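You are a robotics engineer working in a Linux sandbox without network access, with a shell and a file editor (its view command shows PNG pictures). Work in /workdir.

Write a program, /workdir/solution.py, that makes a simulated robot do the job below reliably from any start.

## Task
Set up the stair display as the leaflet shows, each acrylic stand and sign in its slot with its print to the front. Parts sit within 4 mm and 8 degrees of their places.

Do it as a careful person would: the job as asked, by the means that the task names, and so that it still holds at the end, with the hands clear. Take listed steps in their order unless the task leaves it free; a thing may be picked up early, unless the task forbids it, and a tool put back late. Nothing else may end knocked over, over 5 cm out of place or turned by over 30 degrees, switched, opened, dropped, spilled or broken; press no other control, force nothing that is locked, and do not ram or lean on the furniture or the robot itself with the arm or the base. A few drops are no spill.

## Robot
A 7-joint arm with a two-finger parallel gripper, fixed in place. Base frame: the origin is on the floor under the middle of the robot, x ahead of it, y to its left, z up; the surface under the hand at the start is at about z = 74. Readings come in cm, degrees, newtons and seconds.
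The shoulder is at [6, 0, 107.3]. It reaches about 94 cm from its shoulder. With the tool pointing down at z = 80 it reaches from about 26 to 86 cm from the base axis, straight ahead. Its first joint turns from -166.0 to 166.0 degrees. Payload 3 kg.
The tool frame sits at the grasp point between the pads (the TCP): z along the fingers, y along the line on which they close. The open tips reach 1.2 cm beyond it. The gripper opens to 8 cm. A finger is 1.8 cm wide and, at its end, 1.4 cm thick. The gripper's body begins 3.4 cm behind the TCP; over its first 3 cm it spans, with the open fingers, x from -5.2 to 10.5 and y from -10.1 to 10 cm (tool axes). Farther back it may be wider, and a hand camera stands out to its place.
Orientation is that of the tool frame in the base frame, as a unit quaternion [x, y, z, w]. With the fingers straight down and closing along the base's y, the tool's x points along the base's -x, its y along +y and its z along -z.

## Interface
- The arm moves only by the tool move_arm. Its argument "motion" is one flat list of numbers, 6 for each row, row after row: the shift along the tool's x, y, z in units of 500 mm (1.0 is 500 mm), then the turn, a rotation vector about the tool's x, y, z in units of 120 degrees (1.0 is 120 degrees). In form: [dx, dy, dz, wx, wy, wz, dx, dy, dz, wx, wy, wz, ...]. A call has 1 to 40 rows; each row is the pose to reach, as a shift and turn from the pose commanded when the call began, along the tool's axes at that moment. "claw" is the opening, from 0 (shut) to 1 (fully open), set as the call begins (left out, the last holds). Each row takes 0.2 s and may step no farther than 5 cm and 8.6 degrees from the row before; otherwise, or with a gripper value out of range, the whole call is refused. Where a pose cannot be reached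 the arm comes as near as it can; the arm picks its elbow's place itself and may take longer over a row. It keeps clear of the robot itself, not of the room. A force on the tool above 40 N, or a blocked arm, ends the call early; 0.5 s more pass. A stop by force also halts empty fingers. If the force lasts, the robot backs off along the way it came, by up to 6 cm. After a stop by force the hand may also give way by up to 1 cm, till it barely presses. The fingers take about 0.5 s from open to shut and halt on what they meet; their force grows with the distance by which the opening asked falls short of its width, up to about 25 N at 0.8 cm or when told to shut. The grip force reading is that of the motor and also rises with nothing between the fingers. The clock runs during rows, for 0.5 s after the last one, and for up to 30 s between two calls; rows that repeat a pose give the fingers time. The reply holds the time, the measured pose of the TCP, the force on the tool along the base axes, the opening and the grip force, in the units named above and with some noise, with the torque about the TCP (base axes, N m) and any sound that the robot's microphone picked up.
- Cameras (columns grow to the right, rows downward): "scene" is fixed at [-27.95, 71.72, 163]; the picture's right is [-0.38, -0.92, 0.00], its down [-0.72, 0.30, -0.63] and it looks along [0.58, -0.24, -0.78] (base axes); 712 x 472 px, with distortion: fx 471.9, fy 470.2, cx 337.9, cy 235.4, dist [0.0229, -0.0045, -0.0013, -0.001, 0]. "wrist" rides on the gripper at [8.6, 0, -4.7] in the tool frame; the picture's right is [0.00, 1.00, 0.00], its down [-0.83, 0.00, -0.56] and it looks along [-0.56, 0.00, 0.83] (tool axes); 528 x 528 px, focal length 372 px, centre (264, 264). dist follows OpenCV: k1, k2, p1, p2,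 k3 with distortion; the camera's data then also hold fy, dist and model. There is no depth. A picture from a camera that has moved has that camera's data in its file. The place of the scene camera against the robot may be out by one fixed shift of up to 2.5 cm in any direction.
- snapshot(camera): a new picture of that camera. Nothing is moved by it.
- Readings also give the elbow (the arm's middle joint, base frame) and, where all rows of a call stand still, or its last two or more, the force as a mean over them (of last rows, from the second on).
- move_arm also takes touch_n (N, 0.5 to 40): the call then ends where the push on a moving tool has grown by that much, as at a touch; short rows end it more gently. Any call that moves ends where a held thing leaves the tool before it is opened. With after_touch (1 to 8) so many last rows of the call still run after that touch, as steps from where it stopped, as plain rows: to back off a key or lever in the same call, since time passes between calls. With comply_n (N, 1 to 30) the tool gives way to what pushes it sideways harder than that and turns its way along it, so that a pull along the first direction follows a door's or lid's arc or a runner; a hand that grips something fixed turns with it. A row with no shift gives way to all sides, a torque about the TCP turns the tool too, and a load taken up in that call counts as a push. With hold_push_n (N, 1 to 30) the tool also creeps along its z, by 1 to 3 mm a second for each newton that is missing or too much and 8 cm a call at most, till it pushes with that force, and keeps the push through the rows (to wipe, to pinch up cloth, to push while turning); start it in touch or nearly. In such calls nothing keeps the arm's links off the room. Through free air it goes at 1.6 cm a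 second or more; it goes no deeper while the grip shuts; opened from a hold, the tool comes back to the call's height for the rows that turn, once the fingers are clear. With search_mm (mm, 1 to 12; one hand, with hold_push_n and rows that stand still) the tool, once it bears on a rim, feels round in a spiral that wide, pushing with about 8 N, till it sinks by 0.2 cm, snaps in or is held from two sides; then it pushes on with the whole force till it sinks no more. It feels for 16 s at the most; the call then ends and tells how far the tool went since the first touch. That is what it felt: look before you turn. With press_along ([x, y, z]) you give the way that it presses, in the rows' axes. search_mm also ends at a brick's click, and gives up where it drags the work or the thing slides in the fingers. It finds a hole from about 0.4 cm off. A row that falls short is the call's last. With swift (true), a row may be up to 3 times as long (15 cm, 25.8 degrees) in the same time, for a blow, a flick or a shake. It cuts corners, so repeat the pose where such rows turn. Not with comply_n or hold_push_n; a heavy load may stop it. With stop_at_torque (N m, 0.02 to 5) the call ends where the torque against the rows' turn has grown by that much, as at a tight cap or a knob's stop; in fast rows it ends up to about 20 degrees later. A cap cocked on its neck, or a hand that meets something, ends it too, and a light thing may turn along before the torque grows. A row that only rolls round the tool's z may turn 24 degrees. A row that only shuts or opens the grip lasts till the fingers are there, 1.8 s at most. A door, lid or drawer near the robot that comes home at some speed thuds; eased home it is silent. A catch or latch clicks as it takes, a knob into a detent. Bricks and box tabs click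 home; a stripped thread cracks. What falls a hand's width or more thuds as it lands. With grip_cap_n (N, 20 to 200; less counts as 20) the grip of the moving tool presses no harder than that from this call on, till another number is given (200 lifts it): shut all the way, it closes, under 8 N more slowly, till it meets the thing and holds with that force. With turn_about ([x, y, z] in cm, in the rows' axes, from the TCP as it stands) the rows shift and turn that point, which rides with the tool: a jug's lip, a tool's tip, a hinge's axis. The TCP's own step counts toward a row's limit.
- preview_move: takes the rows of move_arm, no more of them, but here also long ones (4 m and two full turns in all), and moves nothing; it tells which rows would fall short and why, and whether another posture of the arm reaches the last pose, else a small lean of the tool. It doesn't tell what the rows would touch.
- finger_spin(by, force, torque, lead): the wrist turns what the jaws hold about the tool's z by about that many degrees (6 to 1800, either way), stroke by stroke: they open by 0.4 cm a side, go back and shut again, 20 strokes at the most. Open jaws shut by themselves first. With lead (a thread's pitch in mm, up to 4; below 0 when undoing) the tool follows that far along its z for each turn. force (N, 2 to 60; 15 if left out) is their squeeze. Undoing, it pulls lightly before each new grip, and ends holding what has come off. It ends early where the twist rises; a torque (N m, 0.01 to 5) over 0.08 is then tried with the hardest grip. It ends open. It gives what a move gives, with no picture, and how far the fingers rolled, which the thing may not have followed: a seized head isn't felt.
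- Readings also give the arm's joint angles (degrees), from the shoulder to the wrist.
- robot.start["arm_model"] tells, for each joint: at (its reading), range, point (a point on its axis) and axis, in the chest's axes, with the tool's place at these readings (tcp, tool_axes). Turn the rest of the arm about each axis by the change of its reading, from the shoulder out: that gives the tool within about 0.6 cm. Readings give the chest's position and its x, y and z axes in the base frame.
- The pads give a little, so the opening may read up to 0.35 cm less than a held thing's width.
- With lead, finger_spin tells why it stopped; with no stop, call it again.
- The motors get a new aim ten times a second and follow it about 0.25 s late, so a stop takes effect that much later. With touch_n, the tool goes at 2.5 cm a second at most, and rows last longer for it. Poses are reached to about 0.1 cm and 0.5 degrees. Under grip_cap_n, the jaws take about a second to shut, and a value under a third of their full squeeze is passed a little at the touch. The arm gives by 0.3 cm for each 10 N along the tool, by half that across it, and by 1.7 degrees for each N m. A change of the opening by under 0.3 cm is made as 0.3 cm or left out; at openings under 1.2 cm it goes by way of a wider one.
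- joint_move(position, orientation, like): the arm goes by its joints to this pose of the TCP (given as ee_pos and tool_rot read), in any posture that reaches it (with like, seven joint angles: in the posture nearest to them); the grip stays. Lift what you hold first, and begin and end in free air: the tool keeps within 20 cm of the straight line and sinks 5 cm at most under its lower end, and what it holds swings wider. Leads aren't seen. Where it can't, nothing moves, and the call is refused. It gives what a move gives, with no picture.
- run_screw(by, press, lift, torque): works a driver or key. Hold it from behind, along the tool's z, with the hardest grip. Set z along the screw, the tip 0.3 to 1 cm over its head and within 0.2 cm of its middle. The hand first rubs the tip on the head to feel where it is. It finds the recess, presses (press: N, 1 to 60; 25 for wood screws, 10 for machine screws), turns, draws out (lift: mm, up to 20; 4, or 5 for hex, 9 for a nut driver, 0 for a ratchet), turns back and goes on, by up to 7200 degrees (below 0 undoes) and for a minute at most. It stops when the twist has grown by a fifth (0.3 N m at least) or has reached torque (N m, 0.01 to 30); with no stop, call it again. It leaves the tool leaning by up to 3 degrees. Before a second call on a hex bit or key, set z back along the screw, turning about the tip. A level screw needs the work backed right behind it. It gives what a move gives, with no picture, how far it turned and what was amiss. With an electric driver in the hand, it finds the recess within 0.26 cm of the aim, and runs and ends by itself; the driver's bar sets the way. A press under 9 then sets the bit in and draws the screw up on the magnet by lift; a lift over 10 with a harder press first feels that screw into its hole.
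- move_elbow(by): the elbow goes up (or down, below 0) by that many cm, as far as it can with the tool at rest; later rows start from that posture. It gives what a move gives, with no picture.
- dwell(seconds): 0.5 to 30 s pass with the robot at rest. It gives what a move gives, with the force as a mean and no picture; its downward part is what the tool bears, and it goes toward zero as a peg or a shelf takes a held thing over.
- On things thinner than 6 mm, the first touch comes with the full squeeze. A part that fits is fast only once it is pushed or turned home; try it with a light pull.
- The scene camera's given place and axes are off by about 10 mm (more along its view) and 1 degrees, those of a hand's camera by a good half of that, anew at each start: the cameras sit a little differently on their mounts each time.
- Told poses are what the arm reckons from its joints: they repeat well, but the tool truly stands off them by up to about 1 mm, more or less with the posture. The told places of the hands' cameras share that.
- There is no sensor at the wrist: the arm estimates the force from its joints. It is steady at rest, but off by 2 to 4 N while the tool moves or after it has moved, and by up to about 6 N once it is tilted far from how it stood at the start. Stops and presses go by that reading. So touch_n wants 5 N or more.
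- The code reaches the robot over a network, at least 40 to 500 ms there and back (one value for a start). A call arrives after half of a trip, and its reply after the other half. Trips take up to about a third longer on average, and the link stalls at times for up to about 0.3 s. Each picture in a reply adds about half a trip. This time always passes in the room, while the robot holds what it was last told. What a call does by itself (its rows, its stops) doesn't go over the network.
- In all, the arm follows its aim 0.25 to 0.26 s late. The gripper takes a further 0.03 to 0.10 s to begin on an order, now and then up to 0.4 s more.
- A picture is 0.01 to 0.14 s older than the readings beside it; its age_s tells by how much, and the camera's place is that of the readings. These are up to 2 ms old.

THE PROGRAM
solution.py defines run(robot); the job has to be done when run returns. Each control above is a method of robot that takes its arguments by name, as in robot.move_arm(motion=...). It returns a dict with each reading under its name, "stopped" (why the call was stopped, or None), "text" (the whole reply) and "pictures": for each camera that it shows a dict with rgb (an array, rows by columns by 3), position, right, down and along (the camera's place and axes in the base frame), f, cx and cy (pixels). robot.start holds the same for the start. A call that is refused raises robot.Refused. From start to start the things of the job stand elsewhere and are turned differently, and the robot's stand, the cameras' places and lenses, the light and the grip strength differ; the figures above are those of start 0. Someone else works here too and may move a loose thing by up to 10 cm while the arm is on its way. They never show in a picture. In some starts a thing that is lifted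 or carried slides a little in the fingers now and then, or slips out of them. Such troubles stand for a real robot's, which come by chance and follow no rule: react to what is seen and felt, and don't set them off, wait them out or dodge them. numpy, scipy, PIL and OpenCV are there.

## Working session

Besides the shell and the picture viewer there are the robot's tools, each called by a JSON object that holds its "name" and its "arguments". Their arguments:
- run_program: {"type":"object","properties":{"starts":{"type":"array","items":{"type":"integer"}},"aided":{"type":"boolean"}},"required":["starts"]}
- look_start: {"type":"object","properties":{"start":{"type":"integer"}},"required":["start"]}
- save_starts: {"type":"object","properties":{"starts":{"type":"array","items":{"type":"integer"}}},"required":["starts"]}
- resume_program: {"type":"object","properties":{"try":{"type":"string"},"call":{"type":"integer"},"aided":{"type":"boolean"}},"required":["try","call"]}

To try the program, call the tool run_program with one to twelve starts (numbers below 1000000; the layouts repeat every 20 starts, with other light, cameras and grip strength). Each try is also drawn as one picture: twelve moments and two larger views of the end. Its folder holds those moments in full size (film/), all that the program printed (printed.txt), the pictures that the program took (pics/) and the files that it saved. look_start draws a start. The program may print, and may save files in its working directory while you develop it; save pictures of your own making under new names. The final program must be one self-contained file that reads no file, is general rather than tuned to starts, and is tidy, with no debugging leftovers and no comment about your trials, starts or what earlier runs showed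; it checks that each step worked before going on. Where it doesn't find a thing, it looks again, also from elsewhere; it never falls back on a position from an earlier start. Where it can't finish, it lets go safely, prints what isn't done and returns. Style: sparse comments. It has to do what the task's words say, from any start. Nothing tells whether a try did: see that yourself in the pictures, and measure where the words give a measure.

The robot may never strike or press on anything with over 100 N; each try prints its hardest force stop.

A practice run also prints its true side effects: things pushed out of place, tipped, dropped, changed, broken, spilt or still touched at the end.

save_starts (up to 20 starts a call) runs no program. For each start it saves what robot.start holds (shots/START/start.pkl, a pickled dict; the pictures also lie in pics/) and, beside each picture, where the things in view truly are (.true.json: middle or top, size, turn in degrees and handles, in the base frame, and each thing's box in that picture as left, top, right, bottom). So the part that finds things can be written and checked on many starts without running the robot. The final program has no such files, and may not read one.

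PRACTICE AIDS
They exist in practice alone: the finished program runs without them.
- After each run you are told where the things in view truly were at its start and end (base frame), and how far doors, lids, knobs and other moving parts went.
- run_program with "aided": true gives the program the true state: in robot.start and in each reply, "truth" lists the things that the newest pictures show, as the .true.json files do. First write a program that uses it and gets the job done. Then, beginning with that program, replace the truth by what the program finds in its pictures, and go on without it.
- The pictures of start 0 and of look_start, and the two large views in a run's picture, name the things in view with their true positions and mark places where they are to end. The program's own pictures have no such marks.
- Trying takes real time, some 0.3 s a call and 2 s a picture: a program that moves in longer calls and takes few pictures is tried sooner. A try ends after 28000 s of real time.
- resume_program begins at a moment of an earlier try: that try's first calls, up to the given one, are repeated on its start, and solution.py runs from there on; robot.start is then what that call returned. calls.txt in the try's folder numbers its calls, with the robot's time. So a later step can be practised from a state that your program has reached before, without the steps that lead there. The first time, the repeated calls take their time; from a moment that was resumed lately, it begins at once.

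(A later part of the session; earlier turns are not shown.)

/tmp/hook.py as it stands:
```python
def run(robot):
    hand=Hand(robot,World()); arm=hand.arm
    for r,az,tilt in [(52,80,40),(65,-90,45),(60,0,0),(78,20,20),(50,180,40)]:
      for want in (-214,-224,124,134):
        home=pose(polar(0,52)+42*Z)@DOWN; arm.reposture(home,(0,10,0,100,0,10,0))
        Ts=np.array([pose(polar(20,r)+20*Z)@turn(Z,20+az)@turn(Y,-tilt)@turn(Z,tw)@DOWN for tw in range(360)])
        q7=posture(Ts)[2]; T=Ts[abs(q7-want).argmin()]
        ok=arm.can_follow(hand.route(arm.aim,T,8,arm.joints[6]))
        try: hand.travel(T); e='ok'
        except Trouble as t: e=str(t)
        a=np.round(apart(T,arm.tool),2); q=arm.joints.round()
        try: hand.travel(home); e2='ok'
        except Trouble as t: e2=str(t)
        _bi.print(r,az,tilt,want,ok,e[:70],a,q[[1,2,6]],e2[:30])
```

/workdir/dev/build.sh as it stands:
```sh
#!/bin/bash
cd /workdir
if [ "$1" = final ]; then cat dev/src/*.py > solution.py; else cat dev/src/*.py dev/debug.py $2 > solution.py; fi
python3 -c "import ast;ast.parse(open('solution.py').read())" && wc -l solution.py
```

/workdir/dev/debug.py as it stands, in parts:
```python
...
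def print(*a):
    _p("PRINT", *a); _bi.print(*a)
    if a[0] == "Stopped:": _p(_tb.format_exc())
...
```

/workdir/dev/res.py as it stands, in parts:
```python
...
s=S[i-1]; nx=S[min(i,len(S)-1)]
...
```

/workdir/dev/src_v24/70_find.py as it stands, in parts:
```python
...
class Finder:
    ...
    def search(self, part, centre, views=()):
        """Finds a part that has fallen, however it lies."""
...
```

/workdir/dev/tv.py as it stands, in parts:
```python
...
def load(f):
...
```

```bash
cd /workdir && cat dev/src/50_world.py; python3 dev/shot.py 042_start834 a 103,104,124,125 .7 2
```

```text
# ---------------------------------------------------------------- what stands where, and what to do next

class Seat(namedtuple("Seat", "slot proper host local depth")):
    """A place for a part: in a slot of that depth, or lying on the table."""

    @property
    def T(self):
        return self.local if self.host is None else self.host.T @ self.local


Step = namedtuple("Step", "cost part take grip seat release run_up", defaults=[0])
REGRIP_COST = 5.0
FLAT = [turn(Z, a) @ turn(Y, flip) for a in range(0, 360, 45) for flip in (0, 180)]
POSTURES = np.array([turn(Z, a) @ turn(Y, b) @ turn(X, c) @ DOWN
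                     for a in range(0, 360, 45) for b in both(0, 15, 30, 45) for c in both(0, 20, 30, 40, 50)])


def effort(tools):
    """The cost of working with the tool in these poses."""
    tilt = np.degrees(np.arccos(np.clip(-tools[:, 2, 2], -1, 1)))
    return np.where(tilt > 62, np.inf, strain(tools) + (tilt / 45) ** 2 + 3 * np.clip(-tools[:, 2, 0] - .1, 0, 1) ** 2)


class World:
    def __init__(self):
        self.base = Body("base", BASE, ("wood",))
        self.tray = Body("tray", TRAY, ("wood",))
        self.rack = Body("rack", RACK, ("wood",))
        self.leaflet = Body("leaflet", LEAFLET, ("white",))
        self.panels = [Body("side panel", PANEL, ("pink",)) for _ in range(2)]
        self.shelves = [Body("shelf", SHELF, ("teal", "glaring teal")) for _ in range(3)]
        self.stands = [Body(name, shape, ("white", name)) for name, shape in STANDS.items()]
        self.plate = Body("name plate", PLATE, ("navy", "dull navy"))
        self.parts = [*self.panels, *self.shelves, *self.stands, self.plate]
        self.bodies = [self.base, self.tray, self.rack, self.leaflet, *self.parts]
        self.bare = np.zeros((0, 2))
        for shelf in self.shelves:
            shelf.least_fit = .72

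    def known(self, *without):
        return [b for b in self.bodies if b.T is not None and b not in without]

    def group(self, body):
        """A body and all that rides on it."""
        return [body] + [r for b in self.known() if b.host is body for r in self.group(b)]

    def move(self, body, move):
        for b in self.group(body):
            b.T = move @ b.T

    def holder(self, slot):
        return next((p for p in self.parts if p.seat and p.seat.slot == slot), None)

    def points(self, *without):
        return np.vstack([np.zeros((0, 3))] + [apply(b.T, b.shape.points) for b in self.known(*without)])

    def seats(self, part):
        """The slots that are free for a part, in every way that it goes in."""
        def ways(slot, host, T, depth, final=False):
            return [Seat(slot, final and not a, host, T @ turn(Z, a) @ UPRIGHT, depth) for a in (0, 180)]

        seats = []
        if part.shape is PANEL:
            for s in (-1, 1):
                seats += ways(("groove", s), self.base, shift(10.8 * s, 1.2, -1.4) @ turn(Z, 90), 1.4, True)
                seats += ways(("rack", s), self.rack, shift(0, 3 * s, -1.2), 1.2)
        elif part.shape is SHELF:
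            seats = [Seat(("step", k), True, self.base, shift(0, 1 + y, h - .4) @ turn(Z, a), 1.0)
                     for k, (y, h) in enumerate(STEPS) for a in (0, 180)]
        elif part.shape is PLATE:
            seats = ways("front", self.base, shift(0, -8.5, -1.4), 1.4, True)
            seats += ways("tray", self.tray, shift(0, 11.75, -1), 1.0)
            seats += [s._replace(proper=False, local=s.local @ shift(0, 5, 0) @ turn(Z, a) @ shift(0, -2, 0))
                      for s in seats for a in (90, -90)]
        else:
            seats = ways("front", self.base, shift(0, -8.5, -1.4), 1.4)
            for k, (x, y) in enumerate(TRAY_SLOTS):
                seats += ways(("tray", k), self.tray, shift(x, y, -1), 1.0)
            for k, j in itertools.product(range(3), range(3)):
                shelf = self.holder(("step", k))
                if shelf:
                    way = round(shelf.T[:3, 0] @ self.base.T[:3, 0])
                    T = turn(Z, 90 - 90 * way) @ shift(6.4 * (j - 1), 0, -1)
                    seats += ways(("shelf", k, j), shelf, T, 1.0, ROWS[k][j] == part.name)
        return [s for s in seats if s.host.T is not None and self.holder(s.slot) in (None, part)]

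    def covered(self, part, T):
        """Whether another part lies loose over the place that a part takes up at pose T."""
        for other in self.parts:
            if other is not part and other.T is not None and not other.seat:
                under = apply(other.T, other.shape.points) - np.arange(.4, 14, .4)[:, None, None] * Z
                under = apply(inv(T), under.reshape(-1, 3))
                under = under[((under > part.shape.low) & (under < part.shape.high)).all(1)]
                if (part.shape.distance(under) < 0).any():
                    return True
        return False

    def open_seats(self, part):
        return [s for s in self.seats(part) if not self.covered(part, s.T)]

    def spots(self, part):
        """The three freest spots of the table within easy reach."""
        room = cKDTree(self.points(part)[::5, :2]).query(self.bare)[0]
        radius = np.linalg.norm(self.bare - SHOULDER[:2], axis=1)
        value = np.minimum(room, 16) - .15 * abs(radius - 56) - .05 * np.linalg.norm(self.bare - part.middle[:2], axis=1)
        value[(room < min(part.shape.radius + 2, 10.5)) | (radius > 76)] = -np.inf
        spots = []
        while len(spots) < 3 and np.isfinite(value).any():
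            spots.append(self.bare[value.argmax()])
            value[np.linalg.norm(self.bare - spots[-1], axis=1) < 14] = -np.inf
        return spots

    def table_seats(self, part, turns=FLAT):
        """Ways to rest a part, turned in any of these ways, on the freest spots."""
        points = self.points(part)[::5] * (1, 1, 0) + TABLE * Z
        seats = []
        for spot, R in itertools.product(self.spots(part), turns):
            corners = apply(R, part.shape.corners - part.shape.middle)
            T = shift(*spot, TABLE - corners[:, 2].min()) @ R @ shift(*-part.shape.middle)
            if part.shape.distance(apply(inv(T), points[np.linalg.norm(points[:, :2] - spot, axis=1) < 16])).min(initial=9) > 1.5:
                seats.append(Seat(None, False, None, T, 0.0))
        return seats

    def spare_seats(self, part):
        """Places where a part may wait."""
        return [s for s in self.open_seats(part) if s.host in (self.tray, self.rack)] + self.table_seats(part)

    def resting(self, part, grip):
        """Where to lay a part down that is held by any grip, as flat as the hand allows; None if nowhere."""
        seats = self.table_seats(part, POSTURES @ pose(R=grip.tool[:3, :3].T))
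        if not seats:
            return None
        poses = np.array([s.T for s in seats])
        tools, points = poses @ grip.tool, self.points(part)
        cost = effort(tools) + (np.degrees(np.arccos(np.minimum(abs(poses[:, 2, 2]), 1))) / 25) ** 2
        cost += np.linalg.norm(poses[:, :2, 3] - part.middle[:2], axis=1) / 60
        free = (i for i in np.argsort(cost)[:np.isfinite(cost).sum()]
                if clearance(tools[i:i + 1], [grip.width + 1.2], points)[0] > .3)
        return next((seats[i] for i in free), None)

    def costs(self, part, T, points, wanted):
        """For each of a part's grips, the cost of having the hand on it at pose T."""
        grips = GRIPS[part.shape]
        tools = T @ np.array([g.tool for g in grips])
        cost = np.where(wanted, effort(tools), np.inf)
        check = np.flatnonzero(np.isfinite(cost))
        if len(check):
            points = points[np.linalg.norm(points[:, :2] - apply(T, part.shape.middle)[:2], axis=1) < 42]
            room = clearance(tools[check], [max(1.3, grips[i].width + .55) for i in check], points,
                             apply(T, part.shape.corners)[:, 2].min())
            cost[check] += np.where(room > .1, (np.clip(.6 - room, 0, 1) / .28) ** 2, np.inf)
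        return cost

    def releases(self, part, seat):
        """Poses, relative to the seat, in which a part may be let go to drop the rest of the way."""
        if part.shape is PANEL and seat.host:
            # Its low end goes in first: caught on the rim, it would swing round in the fingers.
            return [(0.0, shift(.03, .18, 0) @ turn(Z, 1.3))]
        found = [(0.0, np.eye(4))]
        if seat.T[2, 1] > .9 and (seat.proper or seat.slot == "tray"):
            found.append((.8, shift(0, seat.depth - .6, 0)))
            leans = ((4, .7), (5, .7), (6, .6), (6, .7), (7, .6)) if part.shape is PLATE else ((4, .55),)
            found += [(1.5 + (lean / 5) ** 2 + 4 * (.7 - inside), shift(0, seat.depth, 0) @ turn(X, lean) @ shift(0, -inside, 0))
                      for lean, inside in leans]
        return found

    def takes(self, part, points):
        """For each grip, the cost of taking a part with it and the part's pose as it does: far off, it may be leant."""
        grips = GRIPS[part.shape]
        own = np.array([g.cost for g in grips]) + part.misses + part.jams
        leans = (0, 4, -4, 7, -7, 10, -10) if part.seat and part.shape is not SHELF and part.shape is not PANEL else (0,)
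        poses = np.array([shift(0, 2, 0) @ turn(X, lean) @ shift(0, -2, 0) for lean in leans])
        costs, wanted = [], np.array([not g.rough for g in grips])
        for lean, take in zip(leans, poses):
            costs.append(own + (lean / 4) ** 2 + self.costs(part, part.T @ take, points, wanted))
            if not lean:
                wanted &= np.array([g.width < 1 for g in grips]) & (posture(part.T @ [g.tool for g in grips])[0] > 70)
        return np.min(costs, axis=0), poses[np.argmin(costs, axis=0)]

    def steps(self, part, seats):
        """Ways to take a part straight to one of the seats."""
        points = self.points(part)
        start, takes = self.takes(part, points)
        steps = []
        for seat in seats:
            for extra, release in self.releases(part, seat):
                cost = start + extra + self.costs(part, seat.T @ release, points, np.isfinite(start))
                steps += [Step(cost[i], part, takes[i], i, seat, release) for i in np.flatnonzero(np.isfinite(cost))]
        return steps

    def detours(self, part, goals):
        """First steps of the ways to a goal on which the part is put down and gripped anew, the best first."""
        grips, points = GRIPS[part.shape], self.points(part)
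        own = np.array([g.cost for g in grips]) + part.jams + REGRIP_COST
        exact = np.array([not g.rough for g in grips])
        start, takes = self.takes(part, points)
        if not goals or not np.isfinite(start).any():
            return []
        seats = [s for s in self.open_seats(part) if not s.proper and part.shape is not SHELF] + self.table_seats(part)
        stops = [(extra, s, release) for s in seats if max(apart(s.T, part.T)) > 1 for extra, release in self.releases(part, s)]
        if not stops:
            return []
        table = np.array([extra + self.costs(part, s.T @ release, points, exact) for extra, s, release in stops])
        finish = np.min([extra + self.costs(part, s.T @ release, points, exact)
                         for s in goals for extra, release in self.releases(part, s)], axis=0)
        for _ in range(4):
            left = (table + own + finish).min(1)
            finish = np.minimum(finish, (table + left[:, None]).min(0))
        cost = start + REGRIP_COST + table + left[:, None]
        order = [np.unravel_index(i, cost.shape) for i in np.argsort(cost, axis=None)[:200]]
        return [Step(cost[k, i], part, takes[i], i, *stops[k][1:]) for k, i in order if np.isfinite(cost[k, i])]

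    def loose_grips(self, part):
        """Any grips at all with which a fallen part can be lifted out, with their costs, the best first."""
        grips = GRIPS[part.shape]
        cost = [g.cost for g in grips] + self.costs(part, part.T, self.points(part), True) + part.misses
        return ((cost[i], i) for i in np.argsort(cost)[:min(120, np.isfinite(cost).sum())]
                if self.run_up(part, grips[i].tool, grips[i].width) is not None)

    def rescues(self, part, goals):
        """Ways to take a fallen part as it comes and lay it on a free spot, unless it lies on one."""
        if part.seat or any(np.linalg.norm(spot - part.middle[:2]) < 3 for spot in self.spots(part)):
            return []
        steps = [Step(cost, part, np.eye(4), i, self.resting(part, GRIPS[part.shape][i]), np.eye(4))
                 for cost, i in itertools.islice(self.loose_grips(part), 8)]
        return [s for s in steps if s.seat]

    def options(self, parts, goals, ways):
        """Steps for any of the parts that the hand has room for, those of the first ways first."""
        for way in ways:
            steps = sorted((s for p in parts for s in way(p, goals(p))), key=lambda s: s.cost)
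            steps = (s if s.part.seat else s._replace(run_up=self.run_up(s.part, *GRIPS[s.part.shape][s.grip][:2]))
                     for s in steps[:80])
            yield from itertools.islice((s for s in steps if s.run_up is not None), 12)

    def blockers(self, part):
        """The fewest seated parts, the last to go in first, that keep the hand from a fallen part."""
        def free_without(parts):
            poses = [p.T for p in parts]
            for p in parts:
                p.T = None
            free = next(self.loose_grips(part), None) is not None
            for p, T in zip(parts, poses):
                p.T = T
            return free

        out = sorted((p for p in self.parts if p.seat and p.seat.proper and p.shape is not PANEL),
                     key=lambda p: (p.shape is not SHELF, p.middle[2]))
        if not free_without(out):
            return []
        for p in list(out):
            under = any(q is p.host or q.shape is p.shape is SHELF and q.middle[2] < p.middle[2] for q in out)
            if not under and free_without([q for q in out if q is not p]):
                out.remove(p)
        return out[::-1]

    def around(self, part):
        """Points on the things near a part, but for those that it touches or has pushed aside."""
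        found = [apply(b.T, b.shape.points) for b in self.known(part)]
        found = np.vstack([p[d > .2] for p in found for d in [part.shape.distance(apply(inv(part.T), p))] if d.min() > -.15])
        return found[np.linalg.norm(found[:, :2] - part.middle[:2], axis=1) < part.shape.radius + 11]

    def run_up(self, part, hold, width, carries=True):
        """How far back along its fingers the hand is free to rise from a loose part; None if it never is."""
        points, around, T = self.points(*[part][carries:]), self.around(part), part.T @ hold
        points = points[np.linalg.norm(points[:, :2] - T[:2, 3], axis=1) < 35]
        for back in (0, 2, 4, 6, 9):
            path = np.array([shift(0, 0, .3) @ T @ shift(0, 0, -d) for d in range(back)]
                            + [shift(0, 0, h) @ T @ shift(0, 0, -back) for h in (.3, 1, 2, 3, 4.5, 6, 8, 10, 12, 15)])
            if not np.isfinite(strain(path[:back + 1])).all() or clearance(path, [width + .7] * len(path), points).min() < .05:
                continue
            if not carries or all(part.shape.distance(apply(hold @ inv(P), around)).min(initial=0) > -.2 for P in path):
                return back
        return None

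    def drags(self, part):
        """Ways to draw a part to a more open place under the shut fingertips: a tool pose, its run-up and a shift."""
        points, middle, floor = self.points(part), part.middle, part.corners[:, 2].min()
        walls, around = (p[p[:, 2] > floor + .3] for p in (points, self.around(part)))
        moves = np.array([rot(np.radians(a) * Z) @ (d, 0, 0) for a in range(0, 360, 15) for d in (3, 6, 9)] + [0 * X])
        ends = (middle + moves)[:, :2]
        radius = np.linalg.norm(ends - SHOULDER[:2], axis=1)
        value = np.minimum(cKDTree(walls[:, :2]).query(ends)[0], 12) - 2 * np.maximum(abs(radius - 56) - 18, 0)
        good = (value > value[-1] + 1) & (cKDTree(self.bare).query(ends)[0] < 3)
        for k in np.flatnonzero(good):
            room = [part.shape.distance(apply(inv(part.T), around - t * moves[k])).min(initial=1) for t in np.linspace(0, 1, 7)]
            good[k] = min(room) > min(room[0], .5) - .15
        sites = part.shape.skin[part.shape.skin[:, 1, 2] * part.T[2, 2] > .5, 0]
        inner = sites * (1, 1, 0) + part.shape.middle * Z
        sites = apply(part.T, sites[np.all([part.shape.distance(inner + .7 * d) < .01 for d in (X, Y, -X, -Y)], axis=0)])
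        tips = [turn(Z, a) @ turn(Y, t) @ DOWN @ shift(-.9 * np.sign(t), 0, -1.2) for a in range(0, 360, 30)
                for t in both(0, 15, 30, 45, 58)]
        tools = np.array([pose(site) @ tip for site in sites for tip in tips]).reshape(-1, 4, 4)
        cost = effort(tools) + np.repeat(np.linalg.norm(sites - middle, axis=1) / part.shape.radius, len(tips))
        for i in np.argsort(cost)[:min(1500, np.isfinite(cost).sum() * good.any())]:
            T = tools[i]
            back = self.run_up(part, inv(part.T) @ T, -.7, False) if clearance(T[None], [0], points, floor)[0] > .2 else None
            # Pulled, a part trails the fingers; pushed, it swings round.
            worth = value - .1 * np.linalg.norm(moves, axis=1) + .3 * unit(moves) @ (sites[i // len(tips)] - middle)
            for k in sorted(np.flatnonzero(good & (back is not None)), key=lambda k: -worth[k]):
                path = np.array([pose(t * moves[k]) @ T for t in (.25, .5, .75, 1)])
                if np.isfinite(strain(path)).all() and clearance(path, [0] * 4, points, floor).min() > .2:
                    yield T, back, moves[k]
                    break
```

View /workdir/v/a.png

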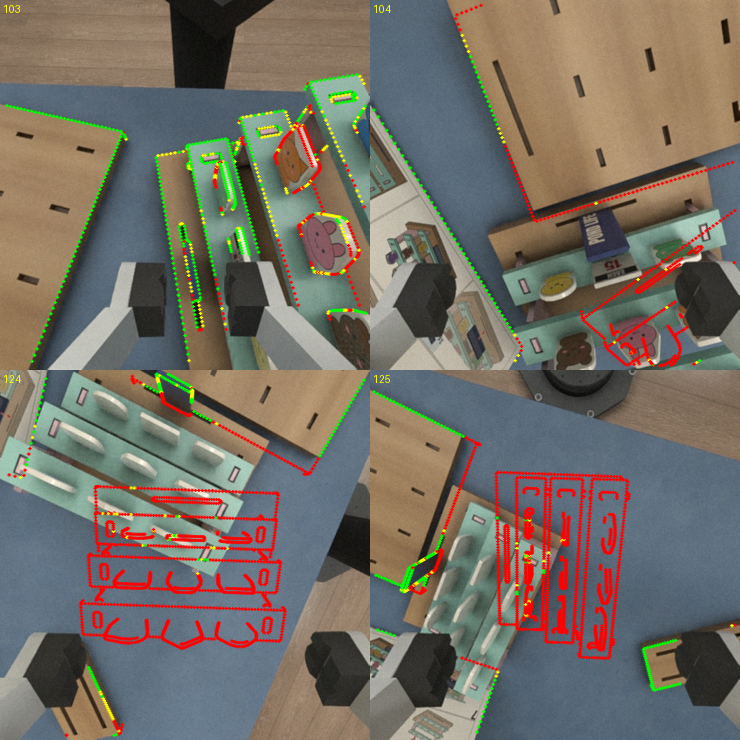

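```bash
cd /workdir && sed -n '/LETGO rabbit/,/bear: no way/p' runs/042_start839/log.txt | grep -v "  fit " | cut -c1-330 | head -70
```

```text
[321 705s p96] PRINT LETGO rabbit [57. 35. 84.] 7/39
[323 708s p96] PRINT rabbit: let go
[324 710s p96] SEARCH rabbit [56.  39.  84.1]
[330 720s p99] pose_from rabbit [58.82 31.49 76.28] [-1.697e+02 -5.980e+01 -1.000e-01] 0.92
[334 732s p101]   faces rabbit 2 [1.0, 1.0]
[334 732s p101] pose_from rabbit [58.81 31.48 76.26] [-169.4  -59.6    0.2] 0.9
[334 732s p101] found rabbit [58.81 31.48 76.26] [169.8  59.8   0. ] None [{'name': 'rabbit acrylic stand', 'centre': [58.8, 31.5, 76.3], 'size': [4.1, 0.5, 6.5], 'yaw': 39.0, 'tilt': 90, 'foot_top_z': [76.0, 76.5]}]
[334 732s p101] INSPECT
[339 747s p103] STEP rabbit c24.9 w4.1 tcp[ 0.   3.7 -1.2] tilt15/15 -> None False rel0.0/0 up0 
[347 770s p105]   held truth-est [-0.1   0.09  0.09] tilt 90
[347 770s p105]   held rabbit True q0.77 n70 [-0.   -0.09 -0.05] [ 0.6  0.2 -0.1]
[347 770s p105]   picked gap 3.98 q [ 16.  38.  16. 110. -43.  38. -64.]
[347 770s p105] LAY [19.29 49.29 74.25] [-166.3   68.9    0. ]
[349 776s p106]   held truth-est [ 0.01  0.03 -0.02] tilt 90
[349 776s p106]   held rabbit True q0.84 n71 [ 0.01 -0.02  0.01] [0.1 0.  0.1]
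[351 781s p106]   stop: stopped in row 9: the force on the tool changed by as much a [] [16.62, 46.58, 75.43] [0.9, 2.4, -0.4] 3.98
[354 784s p107] LAY done
[355 784s p107] STEP rabbit c18.2 w4.1 tcp[ 0.   4.  -1.3] tilt50/40 -> ('tray', 2) False rel0.0/0 up0 
[363 806s p109]   held truth-est [-0.01 -0.03  0.01] tilt 90
[363 806s p109]   held rabbit True q0.81 n66 [-0.04  0.03  0.06] [-0.7 -0.  -0.2]
[363 806s p109]   picked gap 3.99 q [  81.   26.    2.  141. -133.   41.  -14.]
[365 814s p110]   held truth-est [-0.04  0.02  0.04] tilt 1
[365 814s p110]   held rabbit True q0.74 n29 [-0.01  0.   -0.  ] [ 0.1 -0.  -0.1]
[368 820s p110]   insert True left 0.06 of - off [-0.03  0.02] [0.1 0.2 4.7]
[383 839s p112] PRINT rabbit: no place to look from
[384 839s p112] preview would fall short: row 5, 6, 7, 8, 9, 10, 11, 12, 13, 14, 15, 16 (row 5: joint 6, 7 at its end (1 is at the shoulder); short by 0.9 cm and 10.0 degrees; another posture of the arm reaches the last pose)
[385 839s p112] preview would fall short: row 5, 6, 7, 8, 9, 10, 11, 12, 13, 14, 15, 16 (row 5: joint 6, 7 at its end (1 is at the shoulder); short by 1.3 cm and 13.0 degrees; another posture of the arm reaches the last pose)
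[386 839s p112] preview would fall short: row 8, 9, 10, 11 (row 8: joint 6, 7 at its end (1 is at the shoulder); short by 1.4 cm and 16.0 degrees; another posture of the arm reaches the last pose)
[387 839s p112] preview would fall short: row 6, 7, 8, 9, 10, 11, 12, 13 (row 6: joint 6, 7 at its end (1 is at the shoulder); short by 0.3 cm and 4.0 degrees; another posture of the arm reaches the last pose)
[388 839s p112] preview would fall short: row 8, 9, 10 (row 8: joint 6, 7 at its end (1 is at the shoulder); short by 1.4 cm and 16.0 degrees; another posture of the arm reaches the last pose)
[389 839s p112] preview would fall short: row 3, 4, 5, 6, 7, 8, 9, 10, 11, 12, 13, 14, 15, 16, 17, 18, 19, 20, 21, 22, 23, 24, 25, 26, 27, 28, 29, 30 (row 3: joint 5, 6 at its end (1 is at the shoulder); short by 1.7 cm and 10.0 degrees; another posture of the arm reaches the last po
[390 839s p112] preview would fall short: row 3, 4, 5, 6, 7, 8, 9, 10, 11, 12, 13, 14, 15, 16, 17, 18, 19, 20, 21, 22, 23, 24, 25, 26, 27, 28, 29, 30 (row 3: joint 5, 6 at its end (1 is at the shoulder); short by 1.8 cm and 10.0 degrees; another posture of the arm reaches the last po
[391 839s p112] preview would fall short: row 2, 3, 4, 5, 6, 7, 8, 9, 10, 11, 12, 13, 14, 15, 16, 17, 18, 19, 20, 21, 22, 23, 24, 25, 26, 27, 28, 29, 30 (row 2: joint 5, 6 at its end (1 is at the shoulder); short by 0.4 cm and 3.0 degrees; another posture of the arm reaches the last 
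[392 839s p112] preview would fall short: row 5, 6, 7, 8, 9, 10, 11, 12, 13, 14, 15, 16 (row 5: joint 6, 7 at its end (1 is at the shoulder); short by 0.9 cm and 10.0 degrees; another posture of the arm reaches the last pose)
[393 839s p112] preview would fall short: row 2, 3, 4, 5, 6, 7, 8, 9, 10, 11, 12, 13, 14, 15, 16, 17, 18, 19, 20, 21, 22, 23, 24, 25, 26, 27, 28, 29, 30 (row 2: joint 5, 6 at its end (1 is at the shoulder); short by 0.4 cm and 3.0 degrees; another posture of the arm reaches the last 
[394 839s p112] preview would fall short: row 3, 4, 5, 6, 7, 8, 9, 10, 11, 12, 13, 14, 15, 16, 17, 18, 19, 20, 21, 22, 23, 24, 25, 26, 27, 28, 29, 30 (row 3: joint 5, 6 at its end (1 is at the shoulder); short by 1.7 cm and 10.0 degrees; another posture of the arm reaches the last po
[395 839s p112] preview would fall short: row 6, 7, 8, 9, 10, 11, 12, 13 (row 6: joint 6, 7 at its end (1 is at the shoulder); short by 0.3 cm and 4.0 degrees; another posture of the arm reaches the last pose)
[396 839s p112] preview would fall short: row 8, 9, 11, 12, 13, 14, 15, 16, 17, 18, 19, 20, 21, 22, 23, 24, 25, 26, 27, 28, 29, 30 (row 8: joint 5, 6 at its end (1 is at the shoulder); short by 0.9 cm and 5.0 degrees; another posture of the arm reaches the last pose)
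[397 839s p112] preview would fall short: row 5, 6, 7, 8, 9, 10, 11, 12, 13, 14, 15, 16, 17, 18, 19, 20, 21, 22, 23, 24, 25, 26, 27, 28, 29, 30 (row 5: joint 6, 7 at its end (1 is at the shoulder); short by 0.9 cm and 5.0 degrees; another posture of the arm reaches the last pose)
[398 839s p112] preview would fall short: row 5, 6, 7, 8, 9, 10, 11, 12, 13, 14, 15, 16, 17, 18, 19, 20, 21, 22, 23, 24, 25, 26, 27, 28, 29, 30 (row 5: joint 6, 7 at its end (1 is at the shoulder); short by 1.4 cm and 8.0 degrees; another posture of the arm reaches the last pose)
[399 839s p112] preview would fall short: row 8, 9, 11, 12, 13, 14, 15, 16, 17, 18, 19, 20, 21, 22, 23, 24, 25, 26, 27, 28, 29, 30 (row 8: joint 5, 6 at its end (1 is at the shoulder); short by 0.5 cm and 3.0 degrees; another posture of the arm reaches the last pose)
[400 839s p112] preview would fall short: row 3, 4, 5, 6, 7, 8, 9, 10, 11, 12, 13, 14, 15, 16, 17, 18, 19, 20, 21, 22, 23, 24, 25, 26, 27, 28, 29, 30 (row 3: joint 5, 6 at its end (1 is at the shoulder); short by 1.8 cm and 10.0 degrees; another posture of the arm reaches the last po
[401 839s p112] preview would fall short: row 3, 4, 5, 6, 7, 8, 9, 10, 11, 12, 13, 14, 15, 16, 17, 18, 19, 20, 21, 22, 23, 24, 25, 26, 27, 28, 29, 30 (row 3: joint 5, 6 at its end (1 is at the shoulder); short by 1.9 cm and 10.0 degrees; another posture of the arm reaches the last po
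[402 839s p112] preview would fall short: row 8, 9, 11, 12, 13, 14, 15, 16, 17, 18, 19, 20, 21, 22, 23, 24, 25, 26, 27, 28, 29, 30 (row 8: joint 5, 6 at its end (1 is at the shoulder); short by 0.9 cm and 5.0 degrees; another posture of the arm reaches the last pose)
[403 839s p112] preview would fall short: row 5, 6, 7, 8, 9, 10, 11, 12, 13, 14, 15, 16, 17, 18, 19, 20, 21, 22, 23, 24, 25, 26, 27, 28, 29, 30 (row 5: joint 6, 7 at its end (1 is at the shoulder); short by 0.4 cm and 3.0 degrees; another posture of the arm reaches the last pose)
[404 839s p112] preview would fall short: row 8, 9, 11, 12, 13, 14, 15, 16, 17, 18, 19, 20, 21, 22, 23, 24, 25, 26, 27, 28, 29, 30 (row 8: joint 5, 6 at its end (1 is at the shoulder); short by 0.5 cm and 3.0 degrees; another posture of the arm reaches the last pose)
[405 839s p112] preview would fall short: row 5, 6, 7, 8, 9, 10, 11, 12, 13, 14, 15, 16, 17, 18, 19, 20, 21, 22, 23, 24, 25, 26, 27, 28, 29, 30 (row 5: joint 6, 7 at its end (1 is at the shoulder); short by 0.9 cm and 5.0 degrees; another posture of the arm reaches the last pose)
[406 839s p112] preview would fall short: row 3, 4, 5, 6, 7, 8, 9, 10, 11, 12, 13, 14, 15, 16, 17, 18, 19, 20, 21, 22, 23, 24, 25, 26, 27, 28, 29, 30 (row 3: joint 5, 6 at its end (1 is at the shoulder); short by 1.8 cm and 10.0 degrees; another posture of the arm reaches the last po
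[407 839s p112] preview would fall short: row 3, 4, 5, 6, 7, 8, 9, 10, 11, 12, 13, 14, 15, 16, 17, 18, 19, 20, 21, 22, 23, 24, 25, 26, 27, 28, 29, 30 (row 3: joint 5, 6 at its end (1 is at the shoulder); short by 1.9 cm and 10.0 degrees; another posture of the arm reaches the last po
[407 839s p112] PRINT bear: no way to grip it
```

```bash
cd /workdir && sed -n '/LETGO name plate/,$p' runs/042_start837/log.txt | grep -v "  fit " | cut -c1-250 | head -24; for r in $(grep -lE "STEP name plate.*w0.5 tcp\[-?[34]\." runs/03*/log.txt runs/04*/log.txt); do echo $r; grep -E -A12 "STEP name plate.*w0.5 tcp\[-?[34]\." $r | grep -E "STEP|held|insert|PRINT" | cut -c1-150; done
```

```text
[538 1227s p157] PRINT LETGO name plate [57. 45. 88.] 6/18
[539 1229s p157]   stop:  ['heard: thud'] [50.52, 54.31, 95.54] [-1.5, -0.1, 1.5] 2.04
[540 1230s p157] PRINT name plate: let go
[541 1232s p157] SEARCH name plate [50.5 54.3 93.5]
[547 1245s p160] pose_from name plate [61.36 47.73 74.24] [ -0.2   0.4 -52.5] 0.5
[551 1260s p162]   faces name plate 2 [1.0, 1.0]
[551 1260s p162] pose_from name plate [61.36 47.72 74.25] [ -0.5   0.6 -52.5] 0.51
[551 1260s p162] found name plate [61.36 47.72 74.25] [  0.    0.  -52.5] None [{'name': 'name plate', 'centre': [61.4, 47.8, 74.2], 'size': [10.0, 0.5, 4.0], 'yaw': -52.0, 'tilt': 90, 'foot_top_z': [74.0, 74.5]}]
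[551 1260s p162] INSPECT
[555 1278s p164] PRINT name plate: no way to grip it
[555 1278s p164] SEARCH name plate [61.4 47.7 74.2]
[561 1292s p167] pose_from name plate [61.33 47.74 74.27] [ -0.2   0.3 -52.6] 0.52
[565 1304s p169]   faces name plate 2 [1.0, 1.0]
[565 1304s p169] pose_from name plate [61.35 47.7  74.25] [ -0.7   0.6 -52.6] 0.53
[565 1304s p169] found name plate [61.35 47.7  74.25] [  0.    0.  -52.6] None [{'name': 'name plate', 'centre': [61.4, 47.8, 74.2], 'size': [10.0, 0.5, 4.0], 'yaw': -52.0, 'tilt': 90, 'foot_top_z': [74.0, 74.5]}]
[565 1304s p169] DRAG name plate False
[565 1304s p169] PRINT name plate: no way to grip it
[565 1304s p169] SEARCH name plate [61.3 47.7 74.2]
[571 1325s p172] pose_from name plate [61.34 47.72 74.27] [ -0.2   0.3 -52.5] 0.5
[575 1338s p174]   faces name plate 2 [1.0, 1.0]
[575 1338s p174] pose_from name plate [61.34 47.71 74.27] [ -0.3   0.2 -52.5] 0.52
[575 1338s p174] found name plate [61.34 47.71 74.25] [  0.    0.  -52.5] None [{'name': 'name plate', 'centre': [61.4, 47.8, 74.2], 'size': [10.0, 0.5, 4.0], 'yaw': -52.0, 'tilt': 90, 'foot_top_z': [74.0, 74.5]}]
[575 1338s p174] DRAG name plate False
[575 1338s p174] BLOCKERS name plate []
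runs/030_start743/log.txt
[192 452s p72] STEP name plate c7.5 w0.5 tcp[-4.2  3.6  0. ] tilt55/35 -> front True rel0.8/0 up0 
[200 471s p74]   held truth-est [-0.04  0.03 -0.03] tilt 0
[204 478s p74]   insert False left 0.35 of - off [-0.19 -0.1 ] [-2.2 -1.5  8.1]
[208 482s p75]   held truth-est [-0.07 -0.04  0.03] tilt 0
runs/030_start745/log.txt
[235 468s p72] STEP name plate c5.1 w0.5 tcp[4.6 3.6 0. ] tilt45/45 -> front True rel0.0/0 up0 
[244 491s p74]   held truth-est [0.06 0.01 0.1 ] tilt 0
[247 497s p74]   insert True left -0.04 of - off [-0.03 -0.03] [ 1.8 -0.5  1.5]
runs/035_start821/log.txt
[853 2215s p302] STEP name plate c20.9 w0.5 tcp[3.8 3.  0. ] tilt55/35 -> tray False rel0.0/0 up0 
[862 2246s p304]   held truth-est [-0.05  0.03 -0.02] tilt 0
[862 2246s p304]   held name plate True q0.70 n26 [-0.    0.02  0.05] [0.  0.5 0.1]
[865 2249s p305]   held truth-est [-0.02  0.09 -0.04] tilt 0
[865 2249s p305]   held name plate True q0.63 n33 [ 0.   -0.01  0.01] [ 0.   0.1 -0. ]
[867 2254s p305]   insert True left -0.02 of - off [ 0.04 -0.01] [-2.   0.2  6.6]
runs/042_start834/log.txt
[373 694s p102] STEP name plate c30.0 w0.5 tcp[-4.2  3.6  0. ] tilt55/35 -> tray False rel0.0/0 up0 
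[380 720s p103]   stop: stopped in row 18: the held thing left the tool; the command [] [31.64, -63.98, 83.3] [0.2, -0.4, 2.8] 0.0
[380 720s p103] PRINT name plate: the name plate slipped out of the fingers
runs/042_start836/log.txt
[521 1130s p151] STEP name plate c20.9 w0.5 tcp[3.8 3.  0. ] tilt55/35 -> tray False rel0.0/0 up0 
[530 1162s p153]   held truth-est [ 0.06 -0.02  0.04] tilt 0
[530 1162s p153]   held name plate True q0.57 n24 [0.01 0.03 0.01] [0.  0.2 0.2]
[533 1164s p154]   held truth-est [ 0.03 -0.    0.01] tilt 0
[533 1164s p154]   held name plate True q0.58 n24 [0. 0. 0.] [ 0.1  0.1 -0. ]
[535 1168s p154]   insert True left 0.0 of - off [-0.   -0.05] [-4.4  1.   1.5]
```

```bash
cd /workdir && sed -n '360,386p' runs/042_start839/calls.txt | cut -c1-200; grep -h "picked gap" runs/03*/log.txt runs/04*/log.txt | python3 -c "
import sys,re,numpy as np
Q=np.array([[float(x) for x in re.search(r'q \[(.*)\]',l)[1].split()] for l in sys.stdin])
print(len(Q)); print(np.percentile(Q,[0,1,5,50,95,99,100],axis=0).round())"; cat dev/res.py; python3 -c "
import pickle;s=pickle.load(open('/workdir/shots/0/start.pkl','rb'));print([(j['range']) for j in s['arm_model']['joints']] if 'joints' in s['arm_model'] else s['arm_model'])"
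```

```text
360 802.8 s move_arm
361 804.9 s move_arm
362 806.4 s move_arm
363 806.6 s snapshot
364 813.8 s move_arm
365 814.0 s snapshot
366 815.7 s move_arm
367 817.4 s move_arm
368 820.3 s move_arm
369 822.3 s move_arm
370 824.2 s move_arm
371 824.5 s snapshot
372 826.2 s move_arm
373 827.4 s move_arm
374 828.7 s move_arm
375 829.0 s snapshot
376 830.3 s move_arm
377 831.5 s move_arm
378 832.7 s move_arm
379 833.9 s move_arm
380 835.3 s move_arm
381 836.4 s move_arm
382 837.6 s move_arm
383 838.8 s move_arm
384 839.6 s preview_move
385 839.9 s preview_move
386 840.2 s preview_move
851
[[-152.  -73. -142.   41. -133.  -29. -199.]
 [ -91.  -60. -116.   44.  -86.    5. -164.]
 [ -62.   15.  -35.   55.  -60.   15. -148.]
 [  22.   42.   10.  106.  -13.   42.  -38.]
 [  82.   68.   51.  141.   52.   67.   74.]
 [ 120.   73.  134.  148.   72.   95.  102.]
 [ 131.   80.  151.  154.  119.  123.  112.]]
# python3 dev/res.py run pic [extra hook] : builds solution.py that goes on from that picture of that run; prints the call to resume from
import base64,subprocess
exec(open('/workdir/dev/shot.py').read())
run,i=sys.argv[1],int(sys.argv[2]); S=shots(run); k=[j for j,s in enumerate(S) if s['poses'][0] is not None][0]
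V=[restore(dict(s,mount=S[-1]['mount'],balance=S[-1]['balance']))[0] for s in S[:k]]; w0=restore(S[k+6])[1]
chart=Chart(V,TABLE,(-95,-95),(100,95))
ground = np.maximum(cv2.blur(chart.of("table"), (5, 5)), maximum_filter(1 - chart.free_of(w0.known()), 9))
inner = cv2.erode(ground, cv2.getStructuringElement(cv2.MORPH_ELLIPSE, (29, 29)))
s=S[i-1]; nx=S[min(i,len(S)-1)]
st=dict(bare=(chart.low + 2 * np.argwhere(inner[::4, ::4] > .4)).tolist(),mount=s['mount'].tolist(),balance=np.array(s['balance']).tolist(),
  poses=[None if T is None else T.tolist() for T in s['poses']],seats=[x and (x[0],x[2].tolist()) for x in s['seats']],last=(s['tool'][:3,3] if len(sys.argv)<4 else np.array(eval(sys.argv[3]),float)).tolist())
open('/tmp/hook.py','w').write('_st='+repr(st)+'''
def _survey(self):
    w=self.world; self.hand.mount=np.array(_st['mount']); self.hand.balance=np.float32(_st['balance']); w.bare=np.array(_st['bare'])
    for b,T in zip(w.bodies,_st['poses']): b.T=None if T is None else np.array(T); b.last=np.array(_st['last']) if T is None else None
    for p,s in zip(w.parts,_st['seats']):
        if s: p.sit(min([q for q in w.seats(p) if q.slot==s[0]],key=lambda q:abs(q.local-np.array(s[1])).max()))
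    if _only: GOALS[:]=[g for g in GOALS if g[0] in _only or all(w.holder(x) and w.holder(x).seat.proper for x in g[1])]
Finder.survey=_survey
_only='''+repr(sys.argv[4].split(',') if len(sys.argv)>4 else None)+'\n')
subprocess.run(['dev/build.sh','dev','/tmp/hook.py']); print('call',s['call'],[b.name for b,T in zip(World().bodies,s['poses']) if T is None])
{'at': [17.33, -15.17, 0.31, 145.58, 0.18, 49.57, 17.55], 'range': [[-164.0, 164.0], [-99.0, 99.0], [-164.0, 164.0], [6.0, 174.0], [-164.0, 164.0], [-33.0, 179.0], [-209.0, 119.0]], 'point': [[6.0, 0.0, 0.0], [6.0, 0.0, 0.0], [-1.9, -2.46, 30.5], [5.69, -0.05, 32.66], [38.66, 10.4, 14.05], [38.66, 10.4, 14.05], [47.05, 13.06, 3.35]], 'axis': [[0.0, 0.0, 1.0], [-0.2979, 0.9546, 0.0], [-0.2499, -0.078, 0.9651], [-0.3029, 0.953, -0.0014], [0.726, 0.2297, -0.6482], [-0.3009, 0.9537, 0.001], [0.0, 0.0011, -1.0]], 'slides': [False, False, False, False, False, False, False], 'tcp': [47.05, 13.07, -6.65], 'tool_axes': [[-1.0, 0.0006, 0.0], [0.0006, 1.0, 0.0011], [0.0, 0.0011, -1.0]]}
```

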